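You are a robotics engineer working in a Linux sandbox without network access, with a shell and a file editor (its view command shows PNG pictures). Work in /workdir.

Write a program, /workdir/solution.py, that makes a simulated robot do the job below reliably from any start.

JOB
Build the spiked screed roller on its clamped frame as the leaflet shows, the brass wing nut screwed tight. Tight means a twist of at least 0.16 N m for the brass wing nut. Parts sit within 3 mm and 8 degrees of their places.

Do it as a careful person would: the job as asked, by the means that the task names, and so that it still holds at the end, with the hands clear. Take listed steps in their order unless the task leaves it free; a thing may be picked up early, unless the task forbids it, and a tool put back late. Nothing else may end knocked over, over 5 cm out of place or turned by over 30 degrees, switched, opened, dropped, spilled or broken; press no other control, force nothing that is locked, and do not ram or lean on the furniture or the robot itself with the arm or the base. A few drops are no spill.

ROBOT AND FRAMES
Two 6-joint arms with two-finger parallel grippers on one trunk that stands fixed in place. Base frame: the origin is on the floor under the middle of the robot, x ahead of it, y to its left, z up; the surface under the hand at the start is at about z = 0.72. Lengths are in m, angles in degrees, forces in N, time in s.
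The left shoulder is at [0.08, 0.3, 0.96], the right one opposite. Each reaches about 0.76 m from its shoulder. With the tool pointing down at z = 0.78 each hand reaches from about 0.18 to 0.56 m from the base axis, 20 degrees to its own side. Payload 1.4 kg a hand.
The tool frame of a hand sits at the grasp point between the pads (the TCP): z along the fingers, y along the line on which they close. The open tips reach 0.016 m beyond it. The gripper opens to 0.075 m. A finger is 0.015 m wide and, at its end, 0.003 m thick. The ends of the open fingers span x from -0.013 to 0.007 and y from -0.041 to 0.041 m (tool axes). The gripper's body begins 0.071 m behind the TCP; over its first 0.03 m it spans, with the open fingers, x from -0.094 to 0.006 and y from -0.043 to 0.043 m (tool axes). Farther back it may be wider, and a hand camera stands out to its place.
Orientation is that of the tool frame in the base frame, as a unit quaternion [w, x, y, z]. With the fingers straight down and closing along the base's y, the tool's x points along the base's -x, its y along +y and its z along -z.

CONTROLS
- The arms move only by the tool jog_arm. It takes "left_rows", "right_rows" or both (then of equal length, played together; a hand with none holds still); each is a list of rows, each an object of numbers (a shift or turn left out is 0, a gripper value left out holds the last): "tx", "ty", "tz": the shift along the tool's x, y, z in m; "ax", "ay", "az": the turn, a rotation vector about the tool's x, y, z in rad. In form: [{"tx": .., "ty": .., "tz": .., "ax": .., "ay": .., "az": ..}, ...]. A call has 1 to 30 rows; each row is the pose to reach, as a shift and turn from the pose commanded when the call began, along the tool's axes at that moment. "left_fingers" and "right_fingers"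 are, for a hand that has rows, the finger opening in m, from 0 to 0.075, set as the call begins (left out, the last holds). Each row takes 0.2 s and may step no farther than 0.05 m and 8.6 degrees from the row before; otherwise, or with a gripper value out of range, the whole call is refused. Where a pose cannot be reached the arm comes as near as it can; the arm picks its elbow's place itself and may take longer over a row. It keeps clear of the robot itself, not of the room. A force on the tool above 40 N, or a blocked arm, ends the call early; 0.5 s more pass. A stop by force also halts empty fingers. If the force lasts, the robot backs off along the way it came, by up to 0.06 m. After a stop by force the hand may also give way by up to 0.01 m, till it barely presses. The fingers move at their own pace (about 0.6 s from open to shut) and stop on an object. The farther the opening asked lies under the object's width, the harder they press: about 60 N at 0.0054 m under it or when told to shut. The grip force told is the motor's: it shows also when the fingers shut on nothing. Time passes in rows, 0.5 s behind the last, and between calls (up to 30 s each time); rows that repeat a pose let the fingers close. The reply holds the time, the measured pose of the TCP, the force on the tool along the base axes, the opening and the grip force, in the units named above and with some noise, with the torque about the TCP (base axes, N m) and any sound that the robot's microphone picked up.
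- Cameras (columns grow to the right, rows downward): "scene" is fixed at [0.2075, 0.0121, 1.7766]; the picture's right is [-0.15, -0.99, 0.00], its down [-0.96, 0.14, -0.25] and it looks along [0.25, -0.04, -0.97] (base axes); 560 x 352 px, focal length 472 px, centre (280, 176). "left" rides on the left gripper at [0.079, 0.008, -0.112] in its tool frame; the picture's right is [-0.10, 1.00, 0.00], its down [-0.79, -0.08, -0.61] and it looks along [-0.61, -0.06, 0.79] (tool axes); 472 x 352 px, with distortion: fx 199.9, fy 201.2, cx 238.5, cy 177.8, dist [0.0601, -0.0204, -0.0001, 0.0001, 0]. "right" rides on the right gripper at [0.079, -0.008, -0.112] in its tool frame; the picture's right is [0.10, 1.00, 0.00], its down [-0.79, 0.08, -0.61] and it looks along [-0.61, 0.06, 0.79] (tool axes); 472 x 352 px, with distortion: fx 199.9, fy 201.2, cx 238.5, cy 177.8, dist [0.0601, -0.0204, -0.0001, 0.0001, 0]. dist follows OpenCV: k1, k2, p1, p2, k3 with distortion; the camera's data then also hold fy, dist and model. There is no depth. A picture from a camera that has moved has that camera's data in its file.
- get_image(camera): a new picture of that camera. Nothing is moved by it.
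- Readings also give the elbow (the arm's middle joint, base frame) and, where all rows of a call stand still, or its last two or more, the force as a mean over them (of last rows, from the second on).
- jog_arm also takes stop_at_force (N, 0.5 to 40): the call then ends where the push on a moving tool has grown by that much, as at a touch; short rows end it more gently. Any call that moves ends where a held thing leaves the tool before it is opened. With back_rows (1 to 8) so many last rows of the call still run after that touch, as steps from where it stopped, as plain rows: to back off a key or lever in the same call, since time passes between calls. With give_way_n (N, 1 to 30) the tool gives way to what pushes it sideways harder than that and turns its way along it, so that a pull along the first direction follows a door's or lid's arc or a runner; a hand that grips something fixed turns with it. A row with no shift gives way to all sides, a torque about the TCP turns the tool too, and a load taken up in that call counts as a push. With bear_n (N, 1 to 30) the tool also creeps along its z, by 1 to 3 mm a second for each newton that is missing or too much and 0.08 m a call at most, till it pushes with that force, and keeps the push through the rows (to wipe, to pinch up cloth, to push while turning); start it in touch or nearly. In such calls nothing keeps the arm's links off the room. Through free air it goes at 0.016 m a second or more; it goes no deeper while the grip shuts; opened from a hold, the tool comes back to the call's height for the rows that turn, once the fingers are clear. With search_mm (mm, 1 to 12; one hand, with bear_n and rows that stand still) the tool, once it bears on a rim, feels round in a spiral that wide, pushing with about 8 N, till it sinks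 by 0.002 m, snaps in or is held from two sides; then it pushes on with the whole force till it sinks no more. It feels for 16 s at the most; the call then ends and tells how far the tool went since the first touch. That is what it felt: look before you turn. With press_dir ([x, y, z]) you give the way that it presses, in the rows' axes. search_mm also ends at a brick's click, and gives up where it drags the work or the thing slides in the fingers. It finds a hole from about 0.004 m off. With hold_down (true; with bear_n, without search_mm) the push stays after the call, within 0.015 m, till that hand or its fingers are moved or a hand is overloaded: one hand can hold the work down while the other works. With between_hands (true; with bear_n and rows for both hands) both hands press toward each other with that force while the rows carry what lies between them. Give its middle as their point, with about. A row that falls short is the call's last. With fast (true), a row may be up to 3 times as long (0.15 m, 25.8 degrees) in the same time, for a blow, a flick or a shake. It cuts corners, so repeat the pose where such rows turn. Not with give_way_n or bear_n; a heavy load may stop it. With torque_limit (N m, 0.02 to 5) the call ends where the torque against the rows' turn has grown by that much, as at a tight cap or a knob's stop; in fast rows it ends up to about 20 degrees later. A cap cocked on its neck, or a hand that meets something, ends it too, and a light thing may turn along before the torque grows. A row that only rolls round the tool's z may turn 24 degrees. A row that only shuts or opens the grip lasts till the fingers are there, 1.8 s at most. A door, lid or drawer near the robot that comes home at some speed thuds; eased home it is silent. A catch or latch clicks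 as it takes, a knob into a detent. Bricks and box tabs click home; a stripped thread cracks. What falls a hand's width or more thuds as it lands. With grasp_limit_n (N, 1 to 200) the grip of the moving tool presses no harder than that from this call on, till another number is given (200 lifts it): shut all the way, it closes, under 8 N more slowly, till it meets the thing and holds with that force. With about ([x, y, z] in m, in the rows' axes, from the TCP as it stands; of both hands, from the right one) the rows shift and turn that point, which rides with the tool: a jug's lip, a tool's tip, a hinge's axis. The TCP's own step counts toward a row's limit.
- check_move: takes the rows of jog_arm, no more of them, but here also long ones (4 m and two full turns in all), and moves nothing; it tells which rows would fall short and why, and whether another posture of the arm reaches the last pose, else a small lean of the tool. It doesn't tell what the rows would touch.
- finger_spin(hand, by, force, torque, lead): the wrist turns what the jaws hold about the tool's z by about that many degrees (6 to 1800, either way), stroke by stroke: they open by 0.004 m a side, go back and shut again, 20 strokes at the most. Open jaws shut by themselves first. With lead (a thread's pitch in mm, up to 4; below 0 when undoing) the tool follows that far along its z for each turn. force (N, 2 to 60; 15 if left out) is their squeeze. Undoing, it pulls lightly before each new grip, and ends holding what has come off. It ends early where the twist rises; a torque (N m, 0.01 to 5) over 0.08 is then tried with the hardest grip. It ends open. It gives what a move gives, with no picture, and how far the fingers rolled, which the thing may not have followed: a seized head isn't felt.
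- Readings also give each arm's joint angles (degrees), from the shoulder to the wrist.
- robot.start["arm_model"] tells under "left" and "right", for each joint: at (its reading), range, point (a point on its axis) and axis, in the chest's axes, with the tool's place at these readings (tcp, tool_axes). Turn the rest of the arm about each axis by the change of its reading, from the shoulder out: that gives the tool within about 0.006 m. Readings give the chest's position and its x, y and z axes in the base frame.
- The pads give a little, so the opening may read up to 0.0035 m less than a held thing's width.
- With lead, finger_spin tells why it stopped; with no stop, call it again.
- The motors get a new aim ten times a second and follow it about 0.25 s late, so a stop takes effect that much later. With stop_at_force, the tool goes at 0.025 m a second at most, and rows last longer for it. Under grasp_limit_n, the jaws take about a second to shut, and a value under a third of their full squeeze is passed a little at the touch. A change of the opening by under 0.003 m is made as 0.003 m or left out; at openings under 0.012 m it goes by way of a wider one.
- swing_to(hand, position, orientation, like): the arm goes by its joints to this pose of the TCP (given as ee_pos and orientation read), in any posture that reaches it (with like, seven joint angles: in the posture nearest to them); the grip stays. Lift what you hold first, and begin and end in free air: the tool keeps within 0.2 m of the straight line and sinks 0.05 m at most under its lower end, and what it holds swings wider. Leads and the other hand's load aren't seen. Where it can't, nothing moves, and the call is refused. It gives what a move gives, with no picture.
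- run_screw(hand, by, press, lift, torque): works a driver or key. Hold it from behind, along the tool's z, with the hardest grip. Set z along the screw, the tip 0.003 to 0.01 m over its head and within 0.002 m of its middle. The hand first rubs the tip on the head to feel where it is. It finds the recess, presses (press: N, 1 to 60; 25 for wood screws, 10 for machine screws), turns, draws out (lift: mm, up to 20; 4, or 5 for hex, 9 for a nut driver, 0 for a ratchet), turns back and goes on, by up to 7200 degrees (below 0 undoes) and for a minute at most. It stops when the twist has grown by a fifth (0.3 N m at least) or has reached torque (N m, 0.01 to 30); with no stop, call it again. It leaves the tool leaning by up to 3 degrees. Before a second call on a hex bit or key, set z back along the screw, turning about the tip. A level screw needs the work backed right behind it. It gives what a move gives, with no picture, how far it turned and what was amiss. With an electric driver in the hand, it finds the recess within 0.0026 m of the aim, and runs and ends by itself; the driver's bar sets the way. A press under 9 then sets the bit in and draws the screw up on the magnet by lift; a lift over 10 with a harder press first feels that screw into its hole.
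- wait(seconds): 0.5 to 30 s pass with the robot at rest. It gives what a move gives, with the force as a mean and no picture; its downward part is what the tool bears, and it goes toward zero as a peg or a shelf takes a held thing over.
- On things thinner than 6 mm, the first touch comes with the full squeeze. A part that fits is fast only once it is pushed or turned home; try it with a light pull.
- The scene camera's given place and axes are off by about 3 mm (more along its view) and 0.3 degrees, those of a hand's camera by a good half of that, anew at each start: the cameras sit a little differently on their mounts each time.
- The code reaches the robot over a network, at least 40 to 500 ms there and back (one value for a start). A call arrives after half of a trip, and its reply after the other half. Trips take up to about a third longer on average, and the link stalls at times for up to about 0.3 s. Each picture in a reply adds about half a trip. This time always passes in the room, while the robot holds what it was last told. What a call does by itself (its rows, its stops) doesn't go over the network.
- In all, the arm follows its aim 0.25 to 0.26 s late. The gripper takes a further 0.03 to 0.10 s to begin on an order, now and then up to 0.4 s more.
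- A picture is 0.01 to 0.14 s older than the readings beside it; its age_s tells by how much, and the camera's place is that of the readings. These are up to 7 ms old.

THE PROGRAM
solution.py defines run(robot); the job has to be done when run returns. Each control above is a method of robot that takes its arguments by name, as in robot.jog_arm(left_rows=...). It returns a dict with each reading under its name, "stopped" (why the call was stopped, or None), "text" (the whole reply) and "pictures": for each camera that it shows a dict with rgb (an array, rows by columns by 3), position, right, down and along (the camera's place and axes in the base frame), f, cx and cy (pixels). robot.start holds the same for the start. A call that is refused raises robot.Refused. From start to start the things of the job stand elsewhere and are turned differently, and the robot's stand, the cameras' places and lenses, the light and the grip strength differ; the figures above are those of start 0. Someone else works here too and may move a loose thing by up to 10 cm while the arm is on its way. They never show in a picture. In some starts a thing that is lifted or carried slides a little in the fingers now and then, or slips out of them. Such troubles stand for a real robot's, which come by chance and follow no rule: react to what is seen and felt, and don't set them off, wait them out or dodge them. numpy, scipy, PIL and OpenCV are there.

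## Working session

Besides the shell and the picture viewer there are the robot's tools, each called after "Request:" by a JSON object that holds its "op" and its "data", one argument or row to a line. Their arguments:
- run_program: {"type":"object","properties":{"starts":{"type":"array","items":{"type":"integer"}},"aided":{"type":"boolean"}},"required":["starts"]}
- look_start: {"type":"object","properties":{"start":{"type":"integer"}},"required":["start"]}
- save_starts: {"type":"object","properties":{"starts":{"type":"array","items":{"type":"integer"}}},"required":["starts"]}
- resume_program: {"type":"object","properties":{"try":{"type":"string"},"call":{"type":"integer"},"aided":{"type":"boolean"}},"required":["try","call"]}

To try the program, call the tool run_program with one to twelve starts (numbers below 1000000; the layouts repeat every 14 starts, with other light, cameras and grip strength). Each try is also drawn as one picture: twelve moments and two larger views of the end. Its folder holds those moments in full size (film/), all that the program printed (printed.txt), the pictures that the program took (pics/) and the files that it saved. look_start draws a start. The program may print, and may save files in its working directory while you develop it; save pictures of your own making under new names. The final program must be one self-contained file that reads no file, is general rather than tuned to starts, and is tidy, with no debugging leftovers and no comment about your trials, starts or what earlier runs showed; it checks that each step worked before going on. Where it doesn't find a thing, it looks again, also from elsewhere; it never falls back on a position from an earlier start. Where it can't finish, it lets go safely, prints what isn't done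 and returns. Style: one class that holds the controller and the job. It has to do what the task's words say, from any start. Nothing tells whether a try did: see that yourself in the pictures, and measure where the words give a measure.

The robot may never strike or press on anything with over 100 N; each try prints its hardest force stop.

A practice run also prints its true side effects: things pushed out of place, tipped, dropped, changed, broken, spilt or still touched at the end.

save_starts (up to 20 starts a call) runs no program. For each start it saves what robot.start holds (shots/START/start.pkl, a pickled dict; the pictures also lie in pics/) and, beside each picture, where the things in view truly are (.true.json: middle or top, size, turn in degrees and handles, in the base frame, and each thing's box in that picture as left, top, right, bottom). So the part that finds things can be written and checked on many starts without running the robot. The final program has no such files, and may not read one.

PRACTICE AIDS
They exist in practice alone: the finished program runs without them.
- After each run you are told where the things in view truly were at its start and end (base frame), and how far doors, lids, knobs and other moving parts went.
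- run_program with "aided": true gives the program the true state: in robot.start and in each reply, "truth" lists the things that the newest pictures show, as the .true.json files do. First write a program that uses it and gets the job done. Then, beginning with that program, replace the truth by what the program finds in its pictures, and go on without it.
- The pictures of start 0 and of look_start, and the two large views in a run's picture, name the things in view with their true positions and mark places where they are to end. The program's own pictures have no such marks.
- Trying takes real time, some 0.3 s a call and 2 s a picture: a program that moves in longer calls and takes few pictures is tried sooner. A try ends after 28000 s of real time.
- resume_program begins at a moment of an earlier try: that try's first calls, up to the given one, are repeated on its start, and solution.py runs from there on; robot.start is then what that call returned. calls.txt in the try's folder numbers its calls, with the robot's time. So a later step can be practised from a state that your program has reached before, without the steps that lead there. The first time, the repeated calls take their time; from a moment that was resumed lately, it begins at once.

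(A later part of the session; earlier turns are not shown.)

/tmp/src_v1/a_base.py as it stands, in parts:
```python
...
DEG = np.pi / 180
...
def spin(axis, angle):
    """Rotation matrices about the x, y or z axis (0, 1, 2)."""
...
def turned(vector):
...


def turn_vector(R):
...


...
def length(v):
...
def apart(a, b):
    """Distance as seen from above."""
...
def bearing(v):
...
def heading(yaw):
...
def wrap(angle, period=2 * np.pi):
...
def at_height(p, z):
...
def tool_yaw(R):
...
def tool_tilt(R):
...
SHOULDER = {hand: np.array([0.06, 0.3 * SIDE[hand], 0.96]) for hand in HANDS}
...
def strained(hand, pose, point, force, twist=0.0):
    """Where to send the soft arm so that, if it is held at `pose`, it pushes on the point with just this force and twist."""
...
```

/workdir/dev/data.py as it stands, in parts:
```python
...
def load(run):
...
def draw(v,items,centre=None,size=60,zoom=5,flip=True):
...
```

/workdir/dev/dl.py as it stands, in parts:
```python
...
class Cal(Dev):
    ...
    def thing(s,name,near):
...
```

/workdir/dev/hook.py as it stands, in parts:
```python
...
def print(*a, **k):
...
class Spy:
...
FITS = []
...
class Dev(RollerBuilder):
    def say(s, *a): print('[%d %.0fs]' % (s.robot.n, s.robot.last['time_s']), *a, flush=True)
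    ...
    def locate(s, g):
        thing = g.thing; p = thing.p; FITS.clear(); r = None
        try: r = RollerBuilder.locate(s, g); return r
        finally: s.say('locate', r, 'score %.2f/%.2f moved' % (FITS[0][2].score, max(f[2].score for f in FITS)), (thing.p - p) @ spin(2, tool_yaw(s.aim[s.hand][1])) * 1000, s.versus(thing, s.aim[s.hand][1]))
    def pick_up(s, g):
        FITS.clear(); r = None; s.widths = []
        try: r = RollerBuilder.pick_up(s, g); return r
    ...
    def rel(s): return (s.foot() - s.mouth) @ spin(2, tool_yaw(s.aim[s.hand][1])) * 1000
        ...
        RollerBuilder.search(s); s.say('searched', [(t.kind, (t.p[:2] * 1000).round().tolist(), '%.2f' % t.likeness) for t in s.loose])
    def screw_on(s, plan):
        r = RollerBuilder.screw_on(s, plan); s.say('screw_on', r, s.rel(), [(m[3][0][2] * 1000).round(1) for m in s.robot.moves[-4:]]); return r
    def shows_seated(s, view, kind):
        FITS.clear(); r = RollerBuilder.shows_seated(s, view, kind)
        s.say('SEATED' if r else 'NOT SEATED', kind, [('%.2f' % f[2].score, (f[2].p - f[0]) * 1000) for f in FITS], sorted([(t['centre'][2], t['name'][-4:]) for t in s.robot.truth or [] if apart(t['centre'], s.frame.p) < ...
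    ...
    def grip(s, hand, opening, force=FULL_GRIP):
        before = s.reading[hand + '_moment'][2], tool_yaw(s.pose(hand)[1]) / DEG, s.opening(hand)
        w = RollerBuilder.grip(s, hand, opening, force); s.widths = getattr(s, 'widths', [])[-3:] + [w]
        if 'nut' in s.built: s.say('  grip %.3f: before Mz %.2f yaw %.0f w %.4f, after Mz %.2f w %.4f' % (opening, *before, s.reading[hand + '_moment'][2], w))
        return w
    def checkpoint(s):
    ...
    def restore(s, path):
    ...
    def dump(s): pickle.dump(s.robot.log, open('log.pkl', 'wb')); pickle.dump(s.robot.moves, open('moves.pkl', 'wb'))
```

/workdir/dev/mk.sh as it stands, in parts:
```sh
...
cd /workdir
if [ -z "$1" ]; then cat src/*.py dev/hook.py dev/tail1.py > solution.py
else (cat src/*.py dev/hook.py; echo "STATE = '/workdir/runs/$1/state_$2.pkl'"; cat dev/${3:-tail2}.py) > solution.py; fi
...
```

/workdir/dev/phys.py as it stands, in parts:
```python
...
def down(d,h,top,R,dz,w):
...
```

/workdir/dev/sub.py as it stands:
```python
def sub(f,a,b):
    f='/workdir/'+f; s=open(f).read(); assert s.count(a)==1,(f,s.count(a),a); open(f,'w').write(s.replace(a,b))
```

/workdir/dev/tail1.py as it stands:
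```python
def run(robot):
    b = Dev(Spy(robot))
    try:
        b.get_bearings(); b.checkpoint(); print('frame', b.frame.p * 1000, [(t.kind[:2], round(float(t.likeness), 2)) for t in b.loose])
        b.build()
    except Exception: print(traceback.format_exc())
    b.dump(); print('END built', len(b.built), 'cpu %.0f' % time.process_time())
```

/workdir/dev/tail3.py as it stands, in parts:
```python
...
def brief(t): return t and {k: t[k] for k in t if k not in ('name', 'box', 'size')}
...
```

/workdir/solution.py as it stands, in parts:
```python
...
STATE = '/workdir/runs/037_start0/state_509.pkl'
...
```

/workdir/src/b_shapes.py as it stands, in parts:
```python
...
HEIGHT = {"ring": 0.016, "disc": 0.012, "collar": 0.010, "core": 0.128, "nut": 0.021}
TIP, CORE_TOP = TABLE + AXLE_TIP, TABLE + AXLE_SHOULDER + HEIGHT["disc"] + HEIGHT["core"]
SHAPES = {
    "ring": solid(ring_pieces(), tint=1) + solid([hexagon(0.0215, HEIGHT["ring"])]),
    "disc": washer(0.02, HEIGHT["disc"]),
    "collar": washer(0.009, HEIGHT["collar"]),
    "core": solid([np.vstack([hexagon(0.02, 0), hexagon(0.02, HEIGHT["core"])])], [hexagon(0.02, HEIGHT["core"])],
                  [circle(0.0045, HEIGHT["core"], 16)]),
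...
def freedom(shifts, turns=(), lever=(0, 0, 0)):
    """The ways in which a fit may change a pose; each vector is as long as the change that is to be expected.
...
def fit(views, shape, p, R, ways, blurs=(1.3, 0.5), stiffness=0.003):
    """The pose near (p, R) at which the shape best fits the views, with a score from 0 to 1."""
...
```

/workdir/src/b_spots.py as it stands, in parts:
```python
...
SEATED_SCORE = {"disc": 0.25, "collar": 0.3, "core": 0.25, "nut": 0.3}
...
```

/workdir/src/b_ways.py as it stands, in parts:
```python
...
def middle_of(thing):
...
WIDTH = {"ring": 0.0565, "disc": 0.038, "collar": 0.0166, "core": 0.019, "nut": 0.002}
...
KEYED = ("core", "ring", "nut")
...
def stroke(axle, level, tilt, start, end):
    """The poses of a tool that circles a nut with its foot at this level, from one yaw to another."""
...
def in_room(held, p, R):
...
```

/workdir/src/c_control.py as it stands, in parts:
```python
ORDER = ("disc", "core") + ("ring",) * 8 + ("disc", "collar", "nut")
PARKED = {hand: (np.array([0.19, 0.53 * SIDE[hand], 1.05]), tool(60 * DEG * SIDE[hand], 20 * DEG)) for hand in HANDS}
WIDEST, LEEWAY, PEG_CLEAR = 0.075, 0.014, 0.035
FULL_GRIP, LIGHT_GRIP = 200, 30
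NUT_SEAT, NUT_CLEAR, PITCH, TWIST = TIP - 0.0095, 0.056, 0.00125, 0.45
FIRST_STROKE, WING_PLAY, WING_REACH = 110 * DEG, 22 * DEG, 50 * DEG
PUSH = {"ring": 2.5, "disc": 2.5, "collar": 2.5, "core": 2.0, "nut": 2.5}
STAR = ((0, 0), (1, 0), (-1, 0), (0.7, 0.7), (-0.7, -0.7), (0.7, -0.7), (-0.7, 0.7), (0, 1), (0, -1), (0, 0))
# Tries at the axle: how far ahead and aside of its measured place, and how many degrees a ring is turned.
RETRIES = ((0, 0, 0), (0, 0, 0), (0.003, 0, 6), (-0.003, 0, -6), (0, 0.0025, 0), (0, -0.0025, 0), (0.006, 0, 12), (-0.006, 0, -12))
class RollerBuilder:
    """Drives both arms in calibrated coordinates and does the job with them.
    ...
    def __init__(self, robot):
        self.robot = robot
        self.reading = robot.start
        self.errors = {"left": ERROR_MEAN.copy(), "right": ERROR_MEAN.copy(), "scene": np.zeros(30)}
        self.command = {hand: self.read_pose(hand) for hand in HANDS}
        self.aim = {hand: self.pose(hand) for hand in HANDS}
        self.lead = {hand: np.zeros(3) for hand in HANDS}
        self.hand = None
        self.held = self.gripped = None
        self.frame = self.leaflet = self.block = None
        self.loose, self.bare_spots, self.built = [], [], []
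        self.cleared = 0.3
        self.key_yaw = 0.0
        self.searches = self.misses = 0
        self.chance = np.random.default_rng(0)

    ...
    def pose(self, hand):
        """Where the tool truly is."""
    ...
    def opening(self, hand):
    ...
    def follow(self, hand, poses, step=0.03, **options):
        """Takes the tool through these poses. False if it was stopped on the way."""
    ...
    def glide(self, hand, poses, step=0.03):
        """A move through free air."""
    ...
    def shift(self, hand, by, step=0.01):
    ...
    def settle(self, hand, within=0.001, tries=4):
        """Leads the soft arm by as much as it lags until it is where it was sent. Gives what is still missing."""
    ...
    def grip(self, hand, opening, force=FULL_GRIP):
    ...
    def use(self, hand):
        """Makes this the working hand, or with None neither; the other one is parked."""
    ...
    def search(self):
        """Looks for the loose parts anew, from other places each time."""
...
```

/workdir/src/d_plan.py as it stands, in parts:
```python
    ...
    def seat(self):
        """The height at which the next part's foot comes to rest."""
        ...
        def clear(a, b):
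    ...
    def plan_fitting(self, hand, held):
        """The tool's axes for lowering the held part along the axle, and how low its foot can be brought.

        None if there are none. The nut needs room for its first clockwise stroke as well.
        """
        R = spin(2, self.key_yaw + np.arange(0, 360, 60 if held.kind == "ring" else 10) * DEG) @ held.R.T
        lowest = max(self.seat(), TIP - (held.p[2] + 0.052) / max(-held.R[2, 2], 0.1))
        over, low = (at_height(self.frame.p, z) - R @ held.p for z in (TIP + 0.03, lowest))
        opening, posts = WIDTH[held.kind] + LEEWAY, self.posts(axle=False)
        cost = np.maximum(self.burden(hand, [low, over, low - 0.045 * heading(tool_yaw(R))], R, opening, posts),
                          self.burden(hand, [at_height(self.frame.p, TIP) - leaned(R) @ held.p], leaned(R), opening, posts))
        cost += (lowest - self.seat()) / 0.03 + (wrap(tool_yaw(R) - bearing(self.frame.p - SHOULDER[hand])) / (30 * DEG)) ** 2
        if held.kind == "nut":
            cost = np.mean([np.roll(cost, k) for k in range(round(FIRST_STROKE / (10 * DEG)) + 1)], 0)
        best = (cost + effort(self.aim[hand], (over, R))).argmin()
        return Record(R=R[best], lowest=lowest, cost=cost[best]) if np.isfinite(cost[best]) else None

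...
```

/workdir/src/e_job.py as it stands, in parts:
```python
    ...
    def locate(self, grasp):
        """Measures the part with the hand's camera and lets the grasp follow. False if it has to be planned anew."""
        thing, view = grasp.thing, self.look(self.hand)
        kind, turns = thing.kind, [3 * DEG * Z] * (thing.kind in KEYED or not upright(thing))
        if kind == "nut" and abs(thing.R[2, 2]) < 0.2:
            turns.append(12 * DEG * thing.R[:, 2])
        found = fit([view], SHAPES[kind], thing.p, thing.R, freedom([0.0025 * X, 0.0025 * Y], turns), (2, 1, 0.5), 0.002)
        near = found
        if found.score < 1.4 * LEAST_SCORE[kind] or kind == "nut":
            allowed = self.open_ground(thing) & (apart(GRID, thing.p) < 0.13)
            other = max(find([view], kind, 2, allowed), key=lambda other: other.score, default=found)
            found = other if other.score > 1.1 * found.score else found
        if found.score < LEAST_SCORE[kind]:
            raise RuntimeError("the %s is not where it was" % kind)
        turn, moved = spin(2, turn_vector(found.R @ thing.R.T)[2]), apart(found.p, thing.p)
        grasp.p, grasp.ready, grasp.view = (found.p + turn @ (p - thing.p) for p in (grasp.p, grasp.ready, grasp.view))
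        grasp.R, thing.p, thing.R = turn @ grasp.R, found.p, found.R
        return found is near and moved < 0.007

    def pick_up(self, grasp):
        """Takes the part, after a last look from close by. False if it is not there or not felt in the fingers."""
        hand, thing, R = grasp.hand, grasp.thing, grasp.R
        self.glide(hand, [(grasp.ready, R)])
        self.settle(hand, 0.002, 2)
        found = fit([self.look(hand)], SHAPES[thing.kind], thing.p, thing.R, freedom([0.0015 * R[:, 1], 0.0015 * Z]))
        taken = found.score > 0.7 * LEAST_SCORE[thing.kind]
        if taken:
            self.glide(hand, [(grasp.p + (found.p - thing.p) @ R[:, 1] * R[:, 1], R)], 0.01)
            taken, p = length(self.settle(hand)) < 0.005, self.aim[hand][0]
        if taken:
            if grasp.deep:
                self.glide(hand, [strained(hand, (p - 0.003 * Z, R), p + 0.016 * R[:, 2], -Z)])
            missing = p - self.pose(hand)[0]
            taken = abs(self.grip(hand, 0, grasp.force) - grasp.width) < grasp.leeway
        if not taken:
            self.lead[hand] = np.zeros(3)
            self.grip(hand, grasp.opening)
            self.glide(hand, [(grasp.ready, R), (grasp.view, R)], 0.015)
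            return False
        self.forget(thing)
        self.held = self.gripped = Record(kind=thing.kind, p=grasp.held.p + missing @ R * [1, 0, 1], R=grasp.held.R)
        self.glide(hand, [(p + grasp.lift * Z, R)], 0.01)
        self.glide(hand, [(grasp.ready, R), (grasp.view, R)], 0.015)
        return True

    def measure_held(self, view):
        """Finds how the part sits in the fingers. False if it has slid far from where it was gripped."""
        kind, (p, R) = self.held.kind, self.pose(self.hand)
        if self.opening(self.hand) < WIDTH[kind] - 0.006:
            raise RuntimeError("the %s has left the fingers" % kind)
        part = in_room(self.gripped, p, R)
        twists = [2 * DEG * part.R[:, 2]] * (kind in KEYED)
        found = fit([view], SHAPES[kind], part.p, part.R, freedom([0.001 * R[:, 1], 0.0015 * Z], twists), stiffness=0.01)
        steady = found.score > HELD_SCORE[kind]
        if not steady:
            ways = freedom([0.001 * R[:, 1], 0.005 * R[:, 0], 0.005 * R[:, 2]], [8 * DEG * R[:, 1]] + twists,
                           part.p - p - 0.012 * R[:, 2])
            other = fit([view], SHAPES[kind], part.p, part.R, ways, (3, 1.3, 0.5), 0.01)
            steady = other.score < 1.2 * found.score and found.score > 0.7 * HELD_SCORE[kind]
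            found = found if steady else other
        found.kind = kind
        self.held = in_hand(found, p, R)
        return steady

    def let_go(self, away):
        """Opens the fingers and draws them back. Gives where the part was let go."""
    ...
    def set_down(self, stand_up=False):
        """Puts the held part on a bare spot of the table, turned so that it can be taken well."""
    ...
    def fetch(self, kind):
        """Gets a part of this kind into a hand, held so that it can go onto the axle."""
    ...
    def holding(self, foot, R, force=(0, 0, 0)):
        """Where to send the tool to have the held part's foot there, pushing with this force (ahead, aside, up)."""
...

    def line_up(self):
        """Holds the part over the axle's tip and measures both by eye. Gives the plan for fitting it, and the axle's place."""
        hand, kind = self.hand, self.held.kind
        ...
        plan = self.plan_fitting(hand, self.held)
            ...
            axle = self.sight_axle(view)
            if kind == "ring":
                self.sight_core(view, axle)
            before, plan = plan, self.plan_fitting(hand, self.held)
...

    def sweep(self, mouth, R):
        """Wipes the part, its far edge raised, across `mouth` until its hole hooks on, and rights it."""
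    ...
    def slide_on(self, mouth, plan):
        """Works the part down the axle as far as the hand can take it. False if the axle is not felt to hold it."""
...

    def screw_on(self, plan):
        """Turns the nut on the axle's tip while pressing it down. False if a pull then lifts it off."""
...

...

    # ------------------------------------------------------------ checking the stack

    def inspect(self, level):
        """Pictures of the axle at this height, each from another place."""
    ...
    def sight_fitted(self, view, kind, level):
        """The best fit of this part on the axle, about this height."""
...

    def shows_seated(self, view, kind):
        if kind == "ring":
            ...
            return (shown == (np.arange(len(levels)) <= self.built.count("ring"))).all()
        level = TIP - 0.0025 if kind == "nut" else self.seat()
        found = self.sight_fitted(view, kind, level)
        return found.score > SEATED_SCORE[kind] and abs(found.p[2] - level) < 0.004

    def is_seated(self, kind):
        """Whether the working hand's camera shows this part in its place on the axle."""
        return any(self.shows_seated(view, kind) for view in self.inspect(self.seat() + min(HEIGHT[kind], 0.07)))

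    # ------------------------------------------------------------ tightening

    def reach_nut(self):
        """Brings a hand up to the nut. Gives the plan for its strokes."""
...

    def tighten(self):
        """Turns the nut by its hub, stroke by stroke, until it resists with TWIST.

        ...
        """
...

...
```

```bash
cd /workdir; cat > dev/t_x.py <<'EOF'
exec(open('/workdir/dev/data.py').read())
for run in ('041_start0',):
  ims=[]
  for v in load(run):
    if not v.held: continue
    p,R=v.tool; part=in_room(Record(**v.gripped),p,R)
    if part.p[2]<TIP+.008: continue
    t=[t for t in v.truth if t['name'].endswith('wing nut')][0]
    A=spin(2,tool_yaw(R))
    d=(np.array(t['centre'])-middle_of(part))@A*1000
    f0=fit([v],SHAPES['nut'],part.p,part.R,freedom([0.001*R[:,1],0.0015*Z],[2*DEG*part.R[:,2]]),stiffness=.01)
    f1=fit([v],SHAPES['nut'],part.p,part.R,freedom([0.001*R[:,1],0.005*R[:,0],0.005*R[:,2]],[8*DEG*R[:,1]],part.p-p-.012*R[:,2]),(3,1.3,.5),.01)
    print(v.n,'true',d,t.get('tilt'),'| %.2f'%f0.score,(f0.p-part.p)@A*1000,'seen %.2f'%f0.seen,'| %.2f'%f1.score,(f1.p-part.p)@A*1000,turn_vector(f1.R@part.R.T)@A/DEG)
    ims.append(draw(v,[(SHAPES['nut'],f0.p,f0.R)],part.p+.008*Z,64,5))
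ims=ims[:12]
cv2.imwrite('v/a.png',np.vstack([np.hstack(ims[i:i+4]) for i in range(0,12,4)]))
EOF
python dev/t_x.py
```

```text
514 true [ 5.41 -0.72  2.33] 0 | 0.61 [-0.    0.61  3.48] seen 0.22 | 0.55 [2.22 0.22 2.73] [-0.    0.16  0.  ]
515 true [ 5.41 -0.72  2.33] 0 | 0.56 [-0.    0.85  3.55] seen 0.20 | 0.52 [2.17 0.39 2.9 ] [-0.   -0.23 -0.  ]
525 true [6.01 1.86 2.08] 1 | 0.46 [0.   0.48 4.3 ] seen 0.21 | 0.50 [2.76 0.78 3.36] [-0.   -1.24 -0.  ]
535 true [6.08 0.96 1.47] 0 | 0.47 [-0.    0.54  3.9 ] seen 0.22 | 0.52 [1.85 1.1  3.38] [-0.    0.13 -0.  ]
545 true [8.17 0.58 1.96] 1 | 0.55 [0.   0.61 4.73] seen 0.23 | 0.55 [2.8  0.89 3.9 ] [ 0.    0.06 -0.  ]
555 true [8.78 0.08 1.97] 1 | 0.52 [-0.    0.2   5.36] seen 0.21 | 0.52 [3.01 0.43 4.06] [-0.   -0.01  0.  ]
565 true [9.51 0.04 1.34] 1 | 0.56 [ 0.   -0.05  5.37] seen 0.20 | 0.53 [3.23 0.38 4.2 ] [ 0.   -0.41  0.  ]
575 true [10.45 -0.09  1.51] 0 | 0.50 [-0.    0.45  5.63] seen 0.20 | 0.50 [3.33 0.53 4.54] [ 0.   -1.31  0.  ]
583 true [11.81 -0.49  2.44] 3 | 0.24 [-0.   -4.48  1.94] seen 0.24 | 0.47 [4.3  0.66 5.01] [-0.   -2.77  0.03]
591 true [11.94  0.45  0.7 ] 0 | 0.22 [-0.   -4.    1.63] seen 0.26 | 0.47 [3.22 1.2  4.57] [-0.   -1.78  0.01]
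600 true [13.27  0.33  1.13] 0 | 0.47 [-0.    0.53  6.16] seen 0.23 | 0.45 [3.43 0.76 5.1 ] [-0.   -2.08 -0.01]
608 true [13.26  1.18  0.79] 0 | 0.41 [-0.   -1.67  6.26] seen 0.21 | 0.45 [3.82 0.44 5.03] [ 0.   -2.19 -0.01]
617 true [15.24  0.27  2.72] 6 | 0.27 [ 0.   -4.41 -0.01] seen 0.29 | 0.52 [4.07 0.73 6.61] [ 0.   -3.94  0.06]
626 true [15.84 -1.05  7.1 ] 20 | 0.19 [ 0.   -4.56  1.15] seen 0.24 | 0.30 [ 5.39  0.97 10.58] [-0.   -5.6   0.04]
635 true [16.43  0.46  7.77] 23 | 0.08 [ 0.   -1.01 -2.73] seen 0.33 | 0.38 [ 5.15  1.03 10.26] [ 0.   -4.52  0.  ]
644 true [15.93  0.11  8.84] 23 | 0.10 [ 0.   -0.82 -0.96] seen 0.28 | 0.35 [ -2.67  -0.51 -11.66] [ 0.    4.08 -0.01]
653 true [16.15  0.11  8.5 ] 25 | 0.23 [0.   1.33 4.89] seen 0.24 | 0.28 [4.07 0.85 2.95] [ 0.   -3.71  0.01]
662 true [15.84  0.18  9.02] 26 | 0.15 [ 0.   -1.   -3.75] seen 0.34 | 0.25 [ 5.11  1.45 10.63] [ 0.   -4.81  0.03]
670 true [15.36 -0.19 10.11] 28 | 0.12 [ 0.   -1.48 -0.41] seen 0.27 | 0.36 [1.57 0.69 1.57] [-0.   -2.38  0.01]
677 true [16.    0.52 10.61] 29 | 0.15 [-0.   -3.48  1.38] seen 0.16 | 0.27 [4.16 1.64 7.71] [-0.   -4.27  0.03]
```

View /workdir/v/a.png

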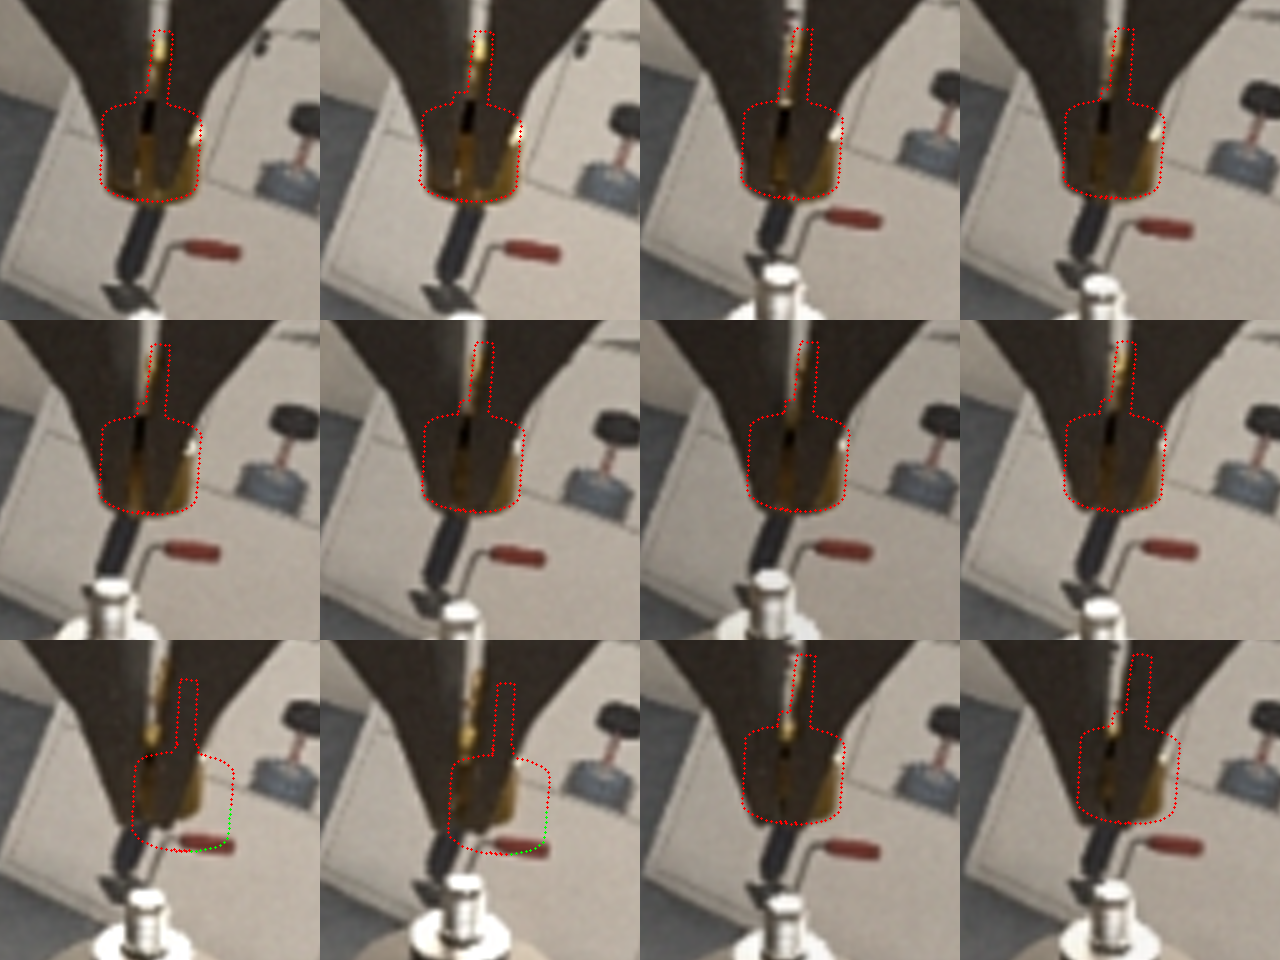

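```bash
cd /workdir; cat > /tmp/e.py <<'EOF'
import sys; sys.path.insert(0,'/workdir/dev')
from sub import sub
E='src/e_job.py'; C='src/c_control.py'; D='src/d_plan.py'
sub(C,'''FULL_GRIP, LIGHT_GRIP = 200, 30
NUT_SEAT, NUT_CLEAR, PITCH, TWIST = TIP - 0.0095, 0.056, 0.00125, 0.45
FIRST_STROKE, WING_PLAY, WING_REACH = 110 * DEG, 22 * DEG, 50 * DEG
PUSH = {"ring": 2.5, "disc": 2.5, "collar": 2.5, "core": 2.0, "nut": 2.5}
''','''FULL_GRIP, FIRM_GRIP, LIGHT_GRIP, EMPTY = 200, 45, 30, 0.001
NUT_SEAT, NUT_CLEAR, PITCH, TWIST = TIP - 0.0095, 0.056, 0.00125, 0.35
FIRST_STROKE, WING_PLAY, WING_REACH = 70 * DEG, 22 * DEG, 56 * DEG
PUSH = {"ring": 2.5, "disc": 2.5, "collar": 2.5, "core": 2.0}
''')
sub(D,'''            cost = np.mean([np.roll(cost, k)''','''            cost += np.mean([np.roll(cost, k)''')
sub(E,'''            taken = abs(self.grip(hand, 0, grasp.force) - grasp.width) < grasp.leeway
''','''            taken = max(grasp.width - grasp.leeway, EMPTY) < self.grip(hand, 0, grasp.force) < grasp.width + grasp.leeway
''')
sub(E,'''    def measure_held(self, view):
        """Finds how the part sits in the fingers. False if it has slid far from where it was gripped."""
        kind, (p, R) = self.held.kind, self.pose(self.hand)
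        if self.opening(self.hand) < WIDTH[kind] - 0.006:
            raise RuntimeError("the %s has left the fingers" % kind)
        part''','''    def check_grip(self):
        if self.opening(self.hand) < EMPTY:
            raise RuntimeError("the %s has left the fingers" % self.held.kind)

    def measure_held(self, view):
        """Finds how the part sits in the fingers. False if it has slid far from where it was gripped."""
        self.check_grip()
        kind, (p, R) = self.held.kind, self.pose(self.hand)
        if self.opening(self.hand) < 0.008:
            return kind == "nut"
        part''')
sub(E,'''    def line_up(self):''','''    def line_up(self, doubtful=False):''')
sub(E,'''            if kind == "ring":
                self.sight_core''','''            if kind == "ring" and doubtful:
                self.sight_core''')
s=open(E).read()
a=s.index('    def screw_on(self'); b=s.index('    # ------------------------------------------------------------ checking the stack')
s=s[:a]+'''    def lift_off(self):
        """Takes the held part straight up until it is clear of the axle."""
        p, R = self.pose(self.hand)
        self.glide(self.hand, [(p, R), (p + max(TIP + 0.025 - self.foot()[2], 0) * Z, R)], 0.008)

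    def leave_on(self):
        """Lets go of the part on the axle and notes how it is turned."""
        part = self.let_go(0.02 * Z - 0.045 * heading(tool_yaw(self.aim[self.hand][1])))
        if part.kind in KEYED:
            self.key_yaw = bearing(part.R[:, 0])

    def put_on(self):
        """Feels the held part onto the axle, takes it down as far as the hand can go and lets go."""
        kind = self.held.kind
        for tries, (ahead, aside, twist) in enumerate(RETRIES):
            plan, axle = self.line_up(tries + self.misses > 1)
            plan.R = spin(2, twist * DEG * (kind == "ring")) @ plan.R
            mouth = at_height(axle, CORE_TOP if kind == "ring" else TIP) + spin(2, tool_yaw(plan.R)) @ [ahead, aside, 0]
            self.sweep(mouth, plan.R)
            if self.slide_on(mouth, plan):
                return self.leave_on()
            self.lift_off()
        raise RuntimeError("the %s does not go onto the axle" % kind)

    def rake(self, start, R):
        """Rubs the level nut from side to side on the axle's tip while moving it ahead, so that its bore drops on."""
        hand, ahead = self.hand, heading(tool_yaw(R))
        self.glide(hand, [self.holding(at_height(start, self.foot()[2]), R), self.holding(start + 0.006 * Z, R)], 0.008)
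        self.settle(hand, 0.001, 2)
        path = [self.holding(start + 0.005 * (1 - s) * Z, R, (0.5 * s * s, 0, -2 * s * s)) for s in np.linspace(0.15, 1, 7)]
        zigzag = np.tile([0.75, 1.5, 0.75, 0, -0.75, -1.5, -0.75, 0], 9)
        path += [self.holding(start + way * ahead, R, (0.5, aside, -2))
                 for way, aside in zip(np.linspace(0, 0.008, len(zigzag)), zigzag)]
        self.glide(hand, path)

    def screw_on(self, tip):
        """Turns the nut on the axle's tip while pressing it down. False if a pull then lifts it off."""
        hand, foot = self.hand, self.foot()
        if foot[2] < tip[2] - 0.008 and apart(foot, tip) > 0.007:
            return False
        p, R = self.pose(hand)
        self.glide(hand, [strained(hand, (tip + turn @ (p - tip), turn @ R), tip, -2.5 * Z)
                          for turn in spin(2, -np.linspace(0, FIRST_STROKE, 16))])
        p, R = self.pose(hand)
        self.glide(hand, [strained(hand, (p, R), tip, 3 * Z)], 0.004)
        if self.pose(hand)[0][2] > p[2] + 0.009:
            return False
        self.glide(hand, [(p, R)], 0.004)
        return True

    def start_nut(self):
        """Gets the held nut onto its thread and lets go. Every try draws it a little farther out of the fingers."""
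        for behind in (0.005, 0.0065, 0.006, 0.009):
            plan, axle = self.line_up()
            tip = at_height(axle, TIP)
            self.rake(tip - behind * heading(tool_yaw(plan.R)), plan.R)
            if self.screw_on(tip):
                self.check_grip()
                return self.leave_on()
            self.lift_off()
        raise RuntimeError("the nut does not take its thread")

'''+s[b:]
a=s.index('    def tighten(self')
s=s[:a]+'''    def holds_fast(self, level, tilt, yaw, idle):
        """Twists the gripped nut on with a firmer grip. True if it withstands more than TWIST."""
        self.grip(self.hand, 0, FIRM_GRIP)
        self.glide(self.hand, sum((stroke(self.frame.p, level, tilt, yaw - a * DEG, yaw - (a + 3) * DEG) for a in (0, 3, 6)), []))
        return self.reading[self.hand + "_moment"][2] - idle > TWIST

    def tighten(self):
        """Turns the nut by its hub, stroke by stroke, until it holds fast at the foot of its thread.

        Wings that stand more than WING_PLAY askew to the pads are pushed on by the closing fingers.
        """
        plan = self.reach_nut()
        hand, yaw, fast = plan.hand, plan.middle, False
        for _ in range(70):
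            level = max(TIP - 0.0018 - PITCH * self.wound / (2 * np.pi), NUT_SEAT)
            wings = plan.first + WING_REACH - (plan.first + WING_REACH - self.key_yaw) % np.pi
            start = np.clip(wings + 10 * DEG, plan.last, plan.first)
            self.glide(hand, stroke(self.frame.p, level, plan.tilt, yaw, start))
            self.settle(hand, 0.0015, 2)
            idle = self.reading[hand + "_moment"][2]
            width = self.grip(hand, 0, LIGHT_GRIP)
            if width < 0.008:
                raise RuntimeError("the fingers missed the nut")
            free = self.reading[hand + "_moment"][2] - idle < TWIST and self.follow(
                hand, stroke(self.frame.p, level, plan.tilt, start, plan.last), torque_limit=0.45)
            yaw = start + wrap(tool_yaw(self.pose(hand)[1]) - start)
            if not free or self.reading[hand + "_moment"][2] - idle > 0.7 * TWIST:
                fast = self.holds_fast(level, plan.tilt, yaw, idle)
                yaw = start + wrap(tool_yaw(self.pose(hand)[1]) - start)
            self.key_yaw = yaw + (np.pi / 2 if width > 0.03 else min(wings - start, WING_PLAY))
            self.wound += max(wings - self.key_yaw, 0)
            self.grip(hand, NUT_CLEAR)
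            if fast:
                break
        self.shift(hand, 0.02 * Z - 0.045 * heading(yaw), 0.015)
        if not fast or not self.shows_on_axle("nut", NUT_SEAT):
            raise RuntimeError("the nut is not tight at the foot of its thread")
        self.tight = True

    # ------------------------------------------------------------ the job

    def free_hand(self):
        """Puts down what the working hand holds. False if it holds nothing."""
        hand = self.hand
        if self.held and self.opening(hand) > EMPTY:
            if apart(self.foot(), self.frame.p) < 0.04:
                self.lift_off()
            self.set_down()
            return True
        self.held = None
        if hand:
            self.grip(hand, max(self.opening(hand) + LEEWAY, NUT_CLEAR))
        return False

    def recover(self):
        """After a setback: frees the hand and finds out where the part in question is."""
        if self.frame is None or self.free_hand():
            return
        if self.released and self.is_seated(ORDER[len(self.built)]):
            self.built.append(ORDER[len(self.built)])
        self.released = False
        if len(self.built) < len(ORDER):
            self.search()

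    def add(self, kind):
        self.fetch(kind)
        self.released = True
        self.start_nut() if kind == "nut" else self.put_on()
        if not self.is_seated(kind):
            raise RuntimeError("the %s does not show in its place" % kind)
        self.built.append(kind)
        self.misses, self.released = 0, False

    def step(self):
        if self.frame is None:
            self.get_bearings()
        elif len(self.built) < len(ORDER):
            self.add(ORDER[len(self.built)])
        else:
            self.tighten()

    def build(self):
        """Works through the steps. A step is given up after several setbacks in a row."""
        setbacks = 0
        while not self.tight and setbacks < MOST_SETBACKS:
            try:
                if setbacks:
                    self.recover()
                self.step()
                setbacks = 0
            except (RuntimeError, self.robot.Refused) as trouble:
                print("Setback:", trouble)
                setbacks, self.misses = setbacks + 1, self.misses + 1
        try:
            self.free_hand()
            self.use(None)
        except (RuntimeError, self.robot.Refused) as trouble:
            print("The hand could not be cleared away:", trouble)
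        missing = ["fitting the " + kind for kind in ORDER[len(self.built):]] + ["tightening the nut"]
        print("The roller is built and its nut is tight." if self.tight else "Not done: " + ", ".join(missing))


def run(robot):
    RollerBuilder(robot).build()
'''
open(E,'w').write(s)
sub(E,'''        level = TIP - 0.0025 if kind == "nut" else self.seat()
        found = self.sight_fitted(view, kind, level)
        return found.score > SEATED_SCORE[kind] and abs(found.p[2] - level) < 0.004

    def is_seated(self, kind):
        """Whether the working hand's camera shows this part in its place on the axle."""
        return any(self.shows_seated(view, kind) for view in self.inspect(self.seat() + min(HEIGHT[kind], 0.07)))
''','''        found = self.sight_fitted(view, kind, level)
        return found.score > SEATED_SCORE[kind] and abs(found.p[2] - level) < 0.004

    def shows_on_axle(self, kind, level):
        """Whether the working hand's camera shows this part on the axle with its foot at this level."""
        return any(self.shows_seated(view, kind, level) for view in self.inspect(level + min(HEIGHT[kind], 0.07)))

    def is_seated(self, kind):
        return self.shows_on_axle(kind, TIP - 0.0025 if kind == "nut" else self.seat())
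''')
sub(E,'def shows_seated(self, view, kind):','def shows_seated(self, view, kind, level):')
sub(C,'''        self.key_yaw = 0.0
''','''        self.key_yaw = self.wound = 0.0
        self.released = self.tight = False
''')
sub(C,'WIDEST, LEEWAY, PEG_CLEAR','MOST_SETBACKS = 6\nWIDEST, LEEWAY, PEG_CLEAR')
H='dev/hook.py'
sub(H,'''    def screw_on(s, plan):
        r = RollerBuilder.screw_on(s, plan); s.say('screw_on', r, s.rel(), [(m[3][0][2] * 1000).round(1) for m in s.robot.moves[-4:]]); return r
    def shows_seated(s, view, kind):
        FITS.clear(); r = RollerBuilder.shows_seated(s, view, kind)''','''    def screw_on(s, tip):
        s.mouth = tip; a = s.rel(); n = len(s.robot.moves); R = s.aim[s.hand][1]; r = RollerBuilder.screw_on(s, tip)
        s.say('screw_on', r, 'raked to', a, 'then', s.rel(), [float((m[3][0][2] * 1000).round(1)) for m in s.robot.moves[n - 1:]], 'off %.0f tilt %.0f' % (wrap(tool_yaw(R) - bearing(tip - SHOULDER[s.hand])) / DEG, tool_tilt(R) / DEG), s.axle_note); return r
    def holds_fast(s, level, tilt, yaw, idle):
        m = s.reading[s.hand + '_moment'][2]; r = RollerBuilder.holds_fast(s, level, tilt, yaw, idle)
        s.say('FAST' if r else 'not fast', 'idle %.2f before %.2f now %.2f turned %.1f w %.4f wound %.0f' % (idle, m, s.reading[s.hand + '_moment'][2], wrap(yaw - tool_yaw(s.pose(s.hand)[1])) / DEG, s.opening(s.hand), s.wound / DEG)); return r
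    def get_bearings(s):
        RollerBuilder.get_bearings(s); s.checkpoint(); print('frame', s.frame.p * 1000, [(t.kind[:2], round(float(t.likeness), 2)) for t in s.loose])
    def recover(s):
        s.checkpoint(); RollerBuilder.recover(s)
    def shows_seated(s, view, kind, level):
        FITS.clear(); r = RollerBuilder.shows_seated(s, view, kind, level)''')
sub(H,'''        if 'nut' in s.built: s.say(''','''        if 'nut' in s.built and os.path.exists('/tmp/verbose'): s.say(''')
sub(H,'''        finally:
            p, R = s.pose(s.hand); A = spin(2, tool_yaw(R))
''','''        finally:
            p, R = s.pose(s.hand); A = spin(2, tool_yaw(R))
''')
open('/workdir/dev/tail1.py','w').write('''def run(robot):
    b = Dev(Spy(robot))
    try: b.build()
    except Exception: print(traceback.format_exc())
    b.dump(); print('END built', len(b.built), 'tight', b.tight, 'cpu %.0f' % time.process_time())
''')
open('/workdir/dev/tail2.py','w').write('''def run(robot):
    b = Dev(Spy(robot)); b.restore(STATE)
    try: b.build()
    except Exception: print(traceback.format_exc())
    b.dump(); print('END built', len(b.built), 'tight', b.tight, 'cpu %.0f' % time.process_time())
''')
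EOF
python /tmp/e.py && touch /tmp/verbose && dev/mk.sh 030_start0 457
```

```text
(no output)
```

Request:
{"op": "resume_program", "data": {
  "try": "030_start0",
  "call": 457,
  "aided": true
}}

```text
start 0: the program ran to its end; ended at 952 s after 143 calls; force stops 0; side effects: none; picture: runs/042_start0/film.png
truly, at the start (base frame, m): six-sided core middle [0.508, -0.156, 0.798], turned -96.0 degrees; spike ring middle [0.308, -0.086, 0.728], turned 174.0 degrees; spike ring middle [0.394, -0.1, 0.728], turned -7.0 degrees; spike ring middle [0.439, 0.061, 0.728], turned -27.0 degrees; spike ring middle [0.443, 0.186, 0.728], turned -119.0 degrees; spike ring middle [0.33, 0.232, 0.728], turned 45.0 degrees; spike ring middle [0.539, 0.131, 0.728], turned -2.0 degrees; spike ring middle [0.633, 0.009, 0.728], turned 121.0 degrees; spike ring middle [0.645, 0.155, 0.728], turned -83.0 degrees; end disc middle [0.574, -0.259, 0.726], turned 6.0 degrees; end disc middle [0.433, -0.184, 0.726], turned 179.0 degrees; steel collar middle [0.424, -0.308, 0.725], turned -45.0 degrees; brass wing nut middle [0.434, -0.378, 0.728], turned 26.0 degrees; square walnut block middle [0.413, 0.342, 0.73], turned -91.0 degrees; short walnut block middle [0.343, 0.325, 0.73], turned -91.0 degrees; short walnut block middle [0.483, 0.325, 0.73], turned -89.0 degrees
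truly, at the end (base frame, m): spike ring middle [0.458, -0.05, 0.814], turned 118.0 degrees; spike ring middle [0.458, -0.05, 0.782], turned -2.0 degrees; spike ring middle [0.458, -0.05, 0.798], turned -2.0 degrees; spike ring middle [0.458, -0.05, 0.845], turned -122.0 degrees; spike ring middle [0.458, -0.05, 0.861], turned -2.0 degrees; spike ring middle [0.458, -0.05, 0.829], turned -2.0 degrees; spike ring middle [0.458, -0.051, 0.893], turned 118.0 degrees; spike ring middle [0.458, -0.05, 0.877], turned -122.0 degrees; end disc middle [0.458, -0.05, 0.908], turned 136.0 degrees; brass wing nut middle [0.458, -0.05, 0.936], turned 48.0 degrees; blue mailer left front ear middle [0.315, -0.593, 0.721], turned to -0.0 degrees (shut 90.0, open 0.0); long walnut block middle [0.343, 0.445, 0.73], turned -90.0 degrees; blue mailer left inner wall middle [0.396, -0.514, 0.721], turned to -0.0 degrees (shut 90.0, open 0.0); blue mailer left wall top middle [0.396, -0.547, 0.721], turned to -0.0 degrees (shut 90.0, open 0.0); blue mailer left outer wall middle [0.396, -0.581, 0.721], turned to -0.0 degrees (shut 90.0, open 0.0); blue mailer front wall middle [0.314, -0.7, 0.721], turned to 0.0 degrees (shut 90.0, open 0.0)
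truly, parts that move: blue mailer left inner wall turns from 90 (shut) to 0 (open) degrees: -0 at the start, -0 to -0 on the way, -0 at the end; blue mailer left wall top turns from 90 (shut) to 0 (open) degrees: -0 at the start, -0 to -0 on the way, -0 at the end; blue mailer left outer wall turns from 90 (shut) to 0 (open) degrees: -0 at the start, -0 to -0 on the way, -0 at the end; blue mailer left back ear turns from 90 (shut) to 0 (open) degrees: 0 at the start, 0 to 0 on the way, 0 at the end; blue mailer left front ear turns from 90 (shut) to 0 (open) degrees: -0 at the start, -0 to -0 on the way, -0 at the end; blue mailer front wall turns from 90 (shut) to 0 (open) degrees: 0 at the start, 0 to 0 on the way, 0 at the end
```

```bash
cd /workdir; grep -v "grip 0" runs/042_start0/dev.txt | cut -c1-220; grep "grip 0" runs/042_start0/dev.txt | tail -n 8
```

```text
[460 642s] approach nut right shift yaw 35 tilt -20 cost 14.0 [ 425.2 -369.4  728. ]
[461 642s] locate True score 0.50/0.50 moved [-0.7 -0.9  0. ] vs truth [-4.9  0.9  0. ] tilt 90/90 dyaw -1
[468 650s] picked close look 0.51 [ 0.  -0.4 -0.7] widths [0.0131] lead [ 0.1 -1.6  0.4]
[476 661s] set down nut [ 411.5 -309.9  728. ] lying
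[479 666s] approach nut right raise yaw 6 tilt -20 cost 0.8 [ 411.5 -309.9  728. ]
[480 666s] locate True score 0.47/0.47 moved [-0.5  0.   0. ] vs truth [-3.8 -3.   0.2] tilt 89/90 dyaw 3
[490 678s] picked close look 0.55 [ 0.   0.3 -0.3] widths [0.0374] lead [1.4 0.  1. ]
[491 678s] held ['0.48'] change [0.  1.6 0.6] [0. 0. 0.] vs truth [-2.5 -1.5  1.6] tilt 90/91 dyaw 3
[498 694s] set down nut [ 420.6 -336.3  720. ] upright
[501 699s] approach nut right fit yaw 31 tilt 35 cost 1.9 [ 420.6 -336.3  720. ]
[502 699s] locate False score 0.33/0.49 moved [2.3 3.4 0. ] vs truth [-1.6 -0.4  0.5] tilt 0/0 dyaw 1
[504 701s] approach nut right fit yaw 15 tilt 35 cost 1.5 [ 420.8 -332.2  720. ]
[505 701s] locate False score 0.39/0.45 moved [0.1 0.2 0. ] vs truth [-1.3 -0.7  0.5] tilt 0/0 dyaw 0
[507 703s] approach nut right fit yaw 14 tilt 35 cost 1.5 [ 420.9 -332.   720. ]
[508 703s] locate False score 0.39/0.44 moved [0.2 0.1 0. ] vs truth [-1.2 -0.6  0.5] tilt 0/0 dyaw -0
[510 705s] approach nut right fit yaw 14 tilt 35 cost 1.5 [ 421.  -331.9  720. ]
[511 705s] locate False score 0.39/0.43 moved [-0.5 -0.1  0. ] vs truth [-1.7 -0.8  0.5] tilt 0/0 dyaw 0
[513 707s] approach nut right fit yaw 14 tilt 35 cost 1.4 [ 420.6 -332.1  720. ]
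[514 707s] locate False score 0.38/0.44 moved [-0.4 -1.1  0. ] vs truth [-2.  -1.8  0.5] tilt 0/0 dyaw 0
[516 709s] approach nut right fit yaw 14 tilt 35 cost 1.4 [ 420.5 -333.3  720. ]
[517 709s] locate True score 0.37/0.41 moved [-0.8  0.   0. ] vs truth [-2.9 -1.8  0.5] tilt 0/0 dyaw -1
[525 718s] picked close look 0.48 [0.  0.9 1. ] widths [0.0022] lead [ 1.  -0.2 -0.3]
[528 721s] held [] change [0. 0. 0.] [0. 0. 0.] vs truth [-4.1 -0.5 -1.3] tilt 0/1 dyaw -1
[535 749s] screw_on True raked to [-1.6  1.6 -3.5] then [-1.5 -1.6 -3.4] [959.6, 958.7, 960.7, 959.2] off 15 tilt 33 axle 0.26 at -1.4
[540 754s] SEATED nut [('0.54', array([ 0.8, -1.1,  0. ]))] [(0.919, 'llar'), (0.943, ' nut')]
[540 754s] checkpoint 13 cpu 13
  STOP 590 jog_arm stopped in row 15 (right hand): the torque grew by the amount asked; the commanded pose is now the measured one
[592 942s] FAST idle -0.02 before 0.18 now 1.43 turned 5.3 w 0.0154 wound 1979
[597 946s] SEATED nut [('0.41', array([ 0.6, -0.9, -1. ]))] [(0.919, 'llar'), (0.936, ' nut')]
The roller is built and its nut is tight.
END built 13 tight True cpu 14
[581 905s]   grip 0.000: before Mz -0.04 yaw -253 w 0.0557, after Mz -0.09 w 0.0141
[583 912s]   grip 0.056: before Mz 0.03 yaw -43 w 0.0141, after Mz -0.02 w 0.0557
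[585 920s]   grip 0.000: before Mz -0.02 yaw -253 w 0.0557, after Mz 0.09 w 0.0141
[587 927s]   grip 0.056: before Mz 0.03 yaw -43 w 0.0141, after Mz -0.01 w 0.0557
[589 935s]   grip 0.000: before Mz -0.02 yaw -253 w 0.0557, after Mz 0.05 w 0.0141
[591 940s]   grip 0.000: before Mz 0.18 yaw 28 w 0.0144, after Mz 0.35 w 0.0141
[593 943s]   grip 0.056: before Mz 1.43 yaw 22 w 0.0154, after Mz 0.06 w 0.0560
[598 948s]   grip 0.070: before Mz -0.06 yaw 32 w 0.0560, after Mz 0.00 w 0.0701
```

```bash
cd /workdir; cat > /tmp/e.py <<'EOF'
import sys; sys.path.insert(0,'/workdir/dev')
from sub import sub
E='src/e_job.py'; C='src/c_control.py'; D='src/d_plan.py'
sub(E,'''        self.glide(self.hand, sum((stroke(self.frame.p, level, tilt, yaw - a * DEG, yaw - (a + 3) * DEG) for a in (0, 3, 6)), []))
        return self.reading[self.hand + "_moment"][2] - idle > TWIST
''','''        for turn in np.arange(2, 13, 2) * DEG:
            self.glide(self.hand, stroke(self.frame.p, level, tilt, yaw - turn + DEG, yaw - turn))
            if self.reading[self.hand + "_moment"][2] - idle > 1.5 * TWIST:
                return True
        return self.reading[self.hand + "_moment"][2] - idle > TWIST
''')
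sub(E,'''        near = found
''','')
sub(E,'''        turn, moved = spin(2, turn_vector(found.R @ thing.R.T)[2]), apart(found.p, thing.p)
''','''        turning, moved = turn_vector(found.R @ thing.R.T), apart(found.p, thing.p)
        turn = spin(2, turning[2])
''')
sub(E,'''        return found is near and moved < 0.007''','''        return moved < 0.007 and abs(turning[2]) < 12 * DEG and length(turning) < 25 * DEG''')
EOF
python /tmp/e.py; rm /tmp/verbose; dev/mk.sh
cat > dev/brief.sh <<'EOF'
#!/bin/bash
# brief.sh RUNGLOB... -> only the notable lines
for d in "$@"; do echo "== $d"; grep -E "Setback|STOP|HEARD|REFUSED|MISSED|SLID|NOT |not fast|FAST|screw_on|END|Traceback|Error|searched|CORE YAW|locate False|Not done|could not" $d/dev.txt | cut -c1-${W:-190}; done
EOF
chmod +x dev/brief.sh
```

```text
(no output)
```

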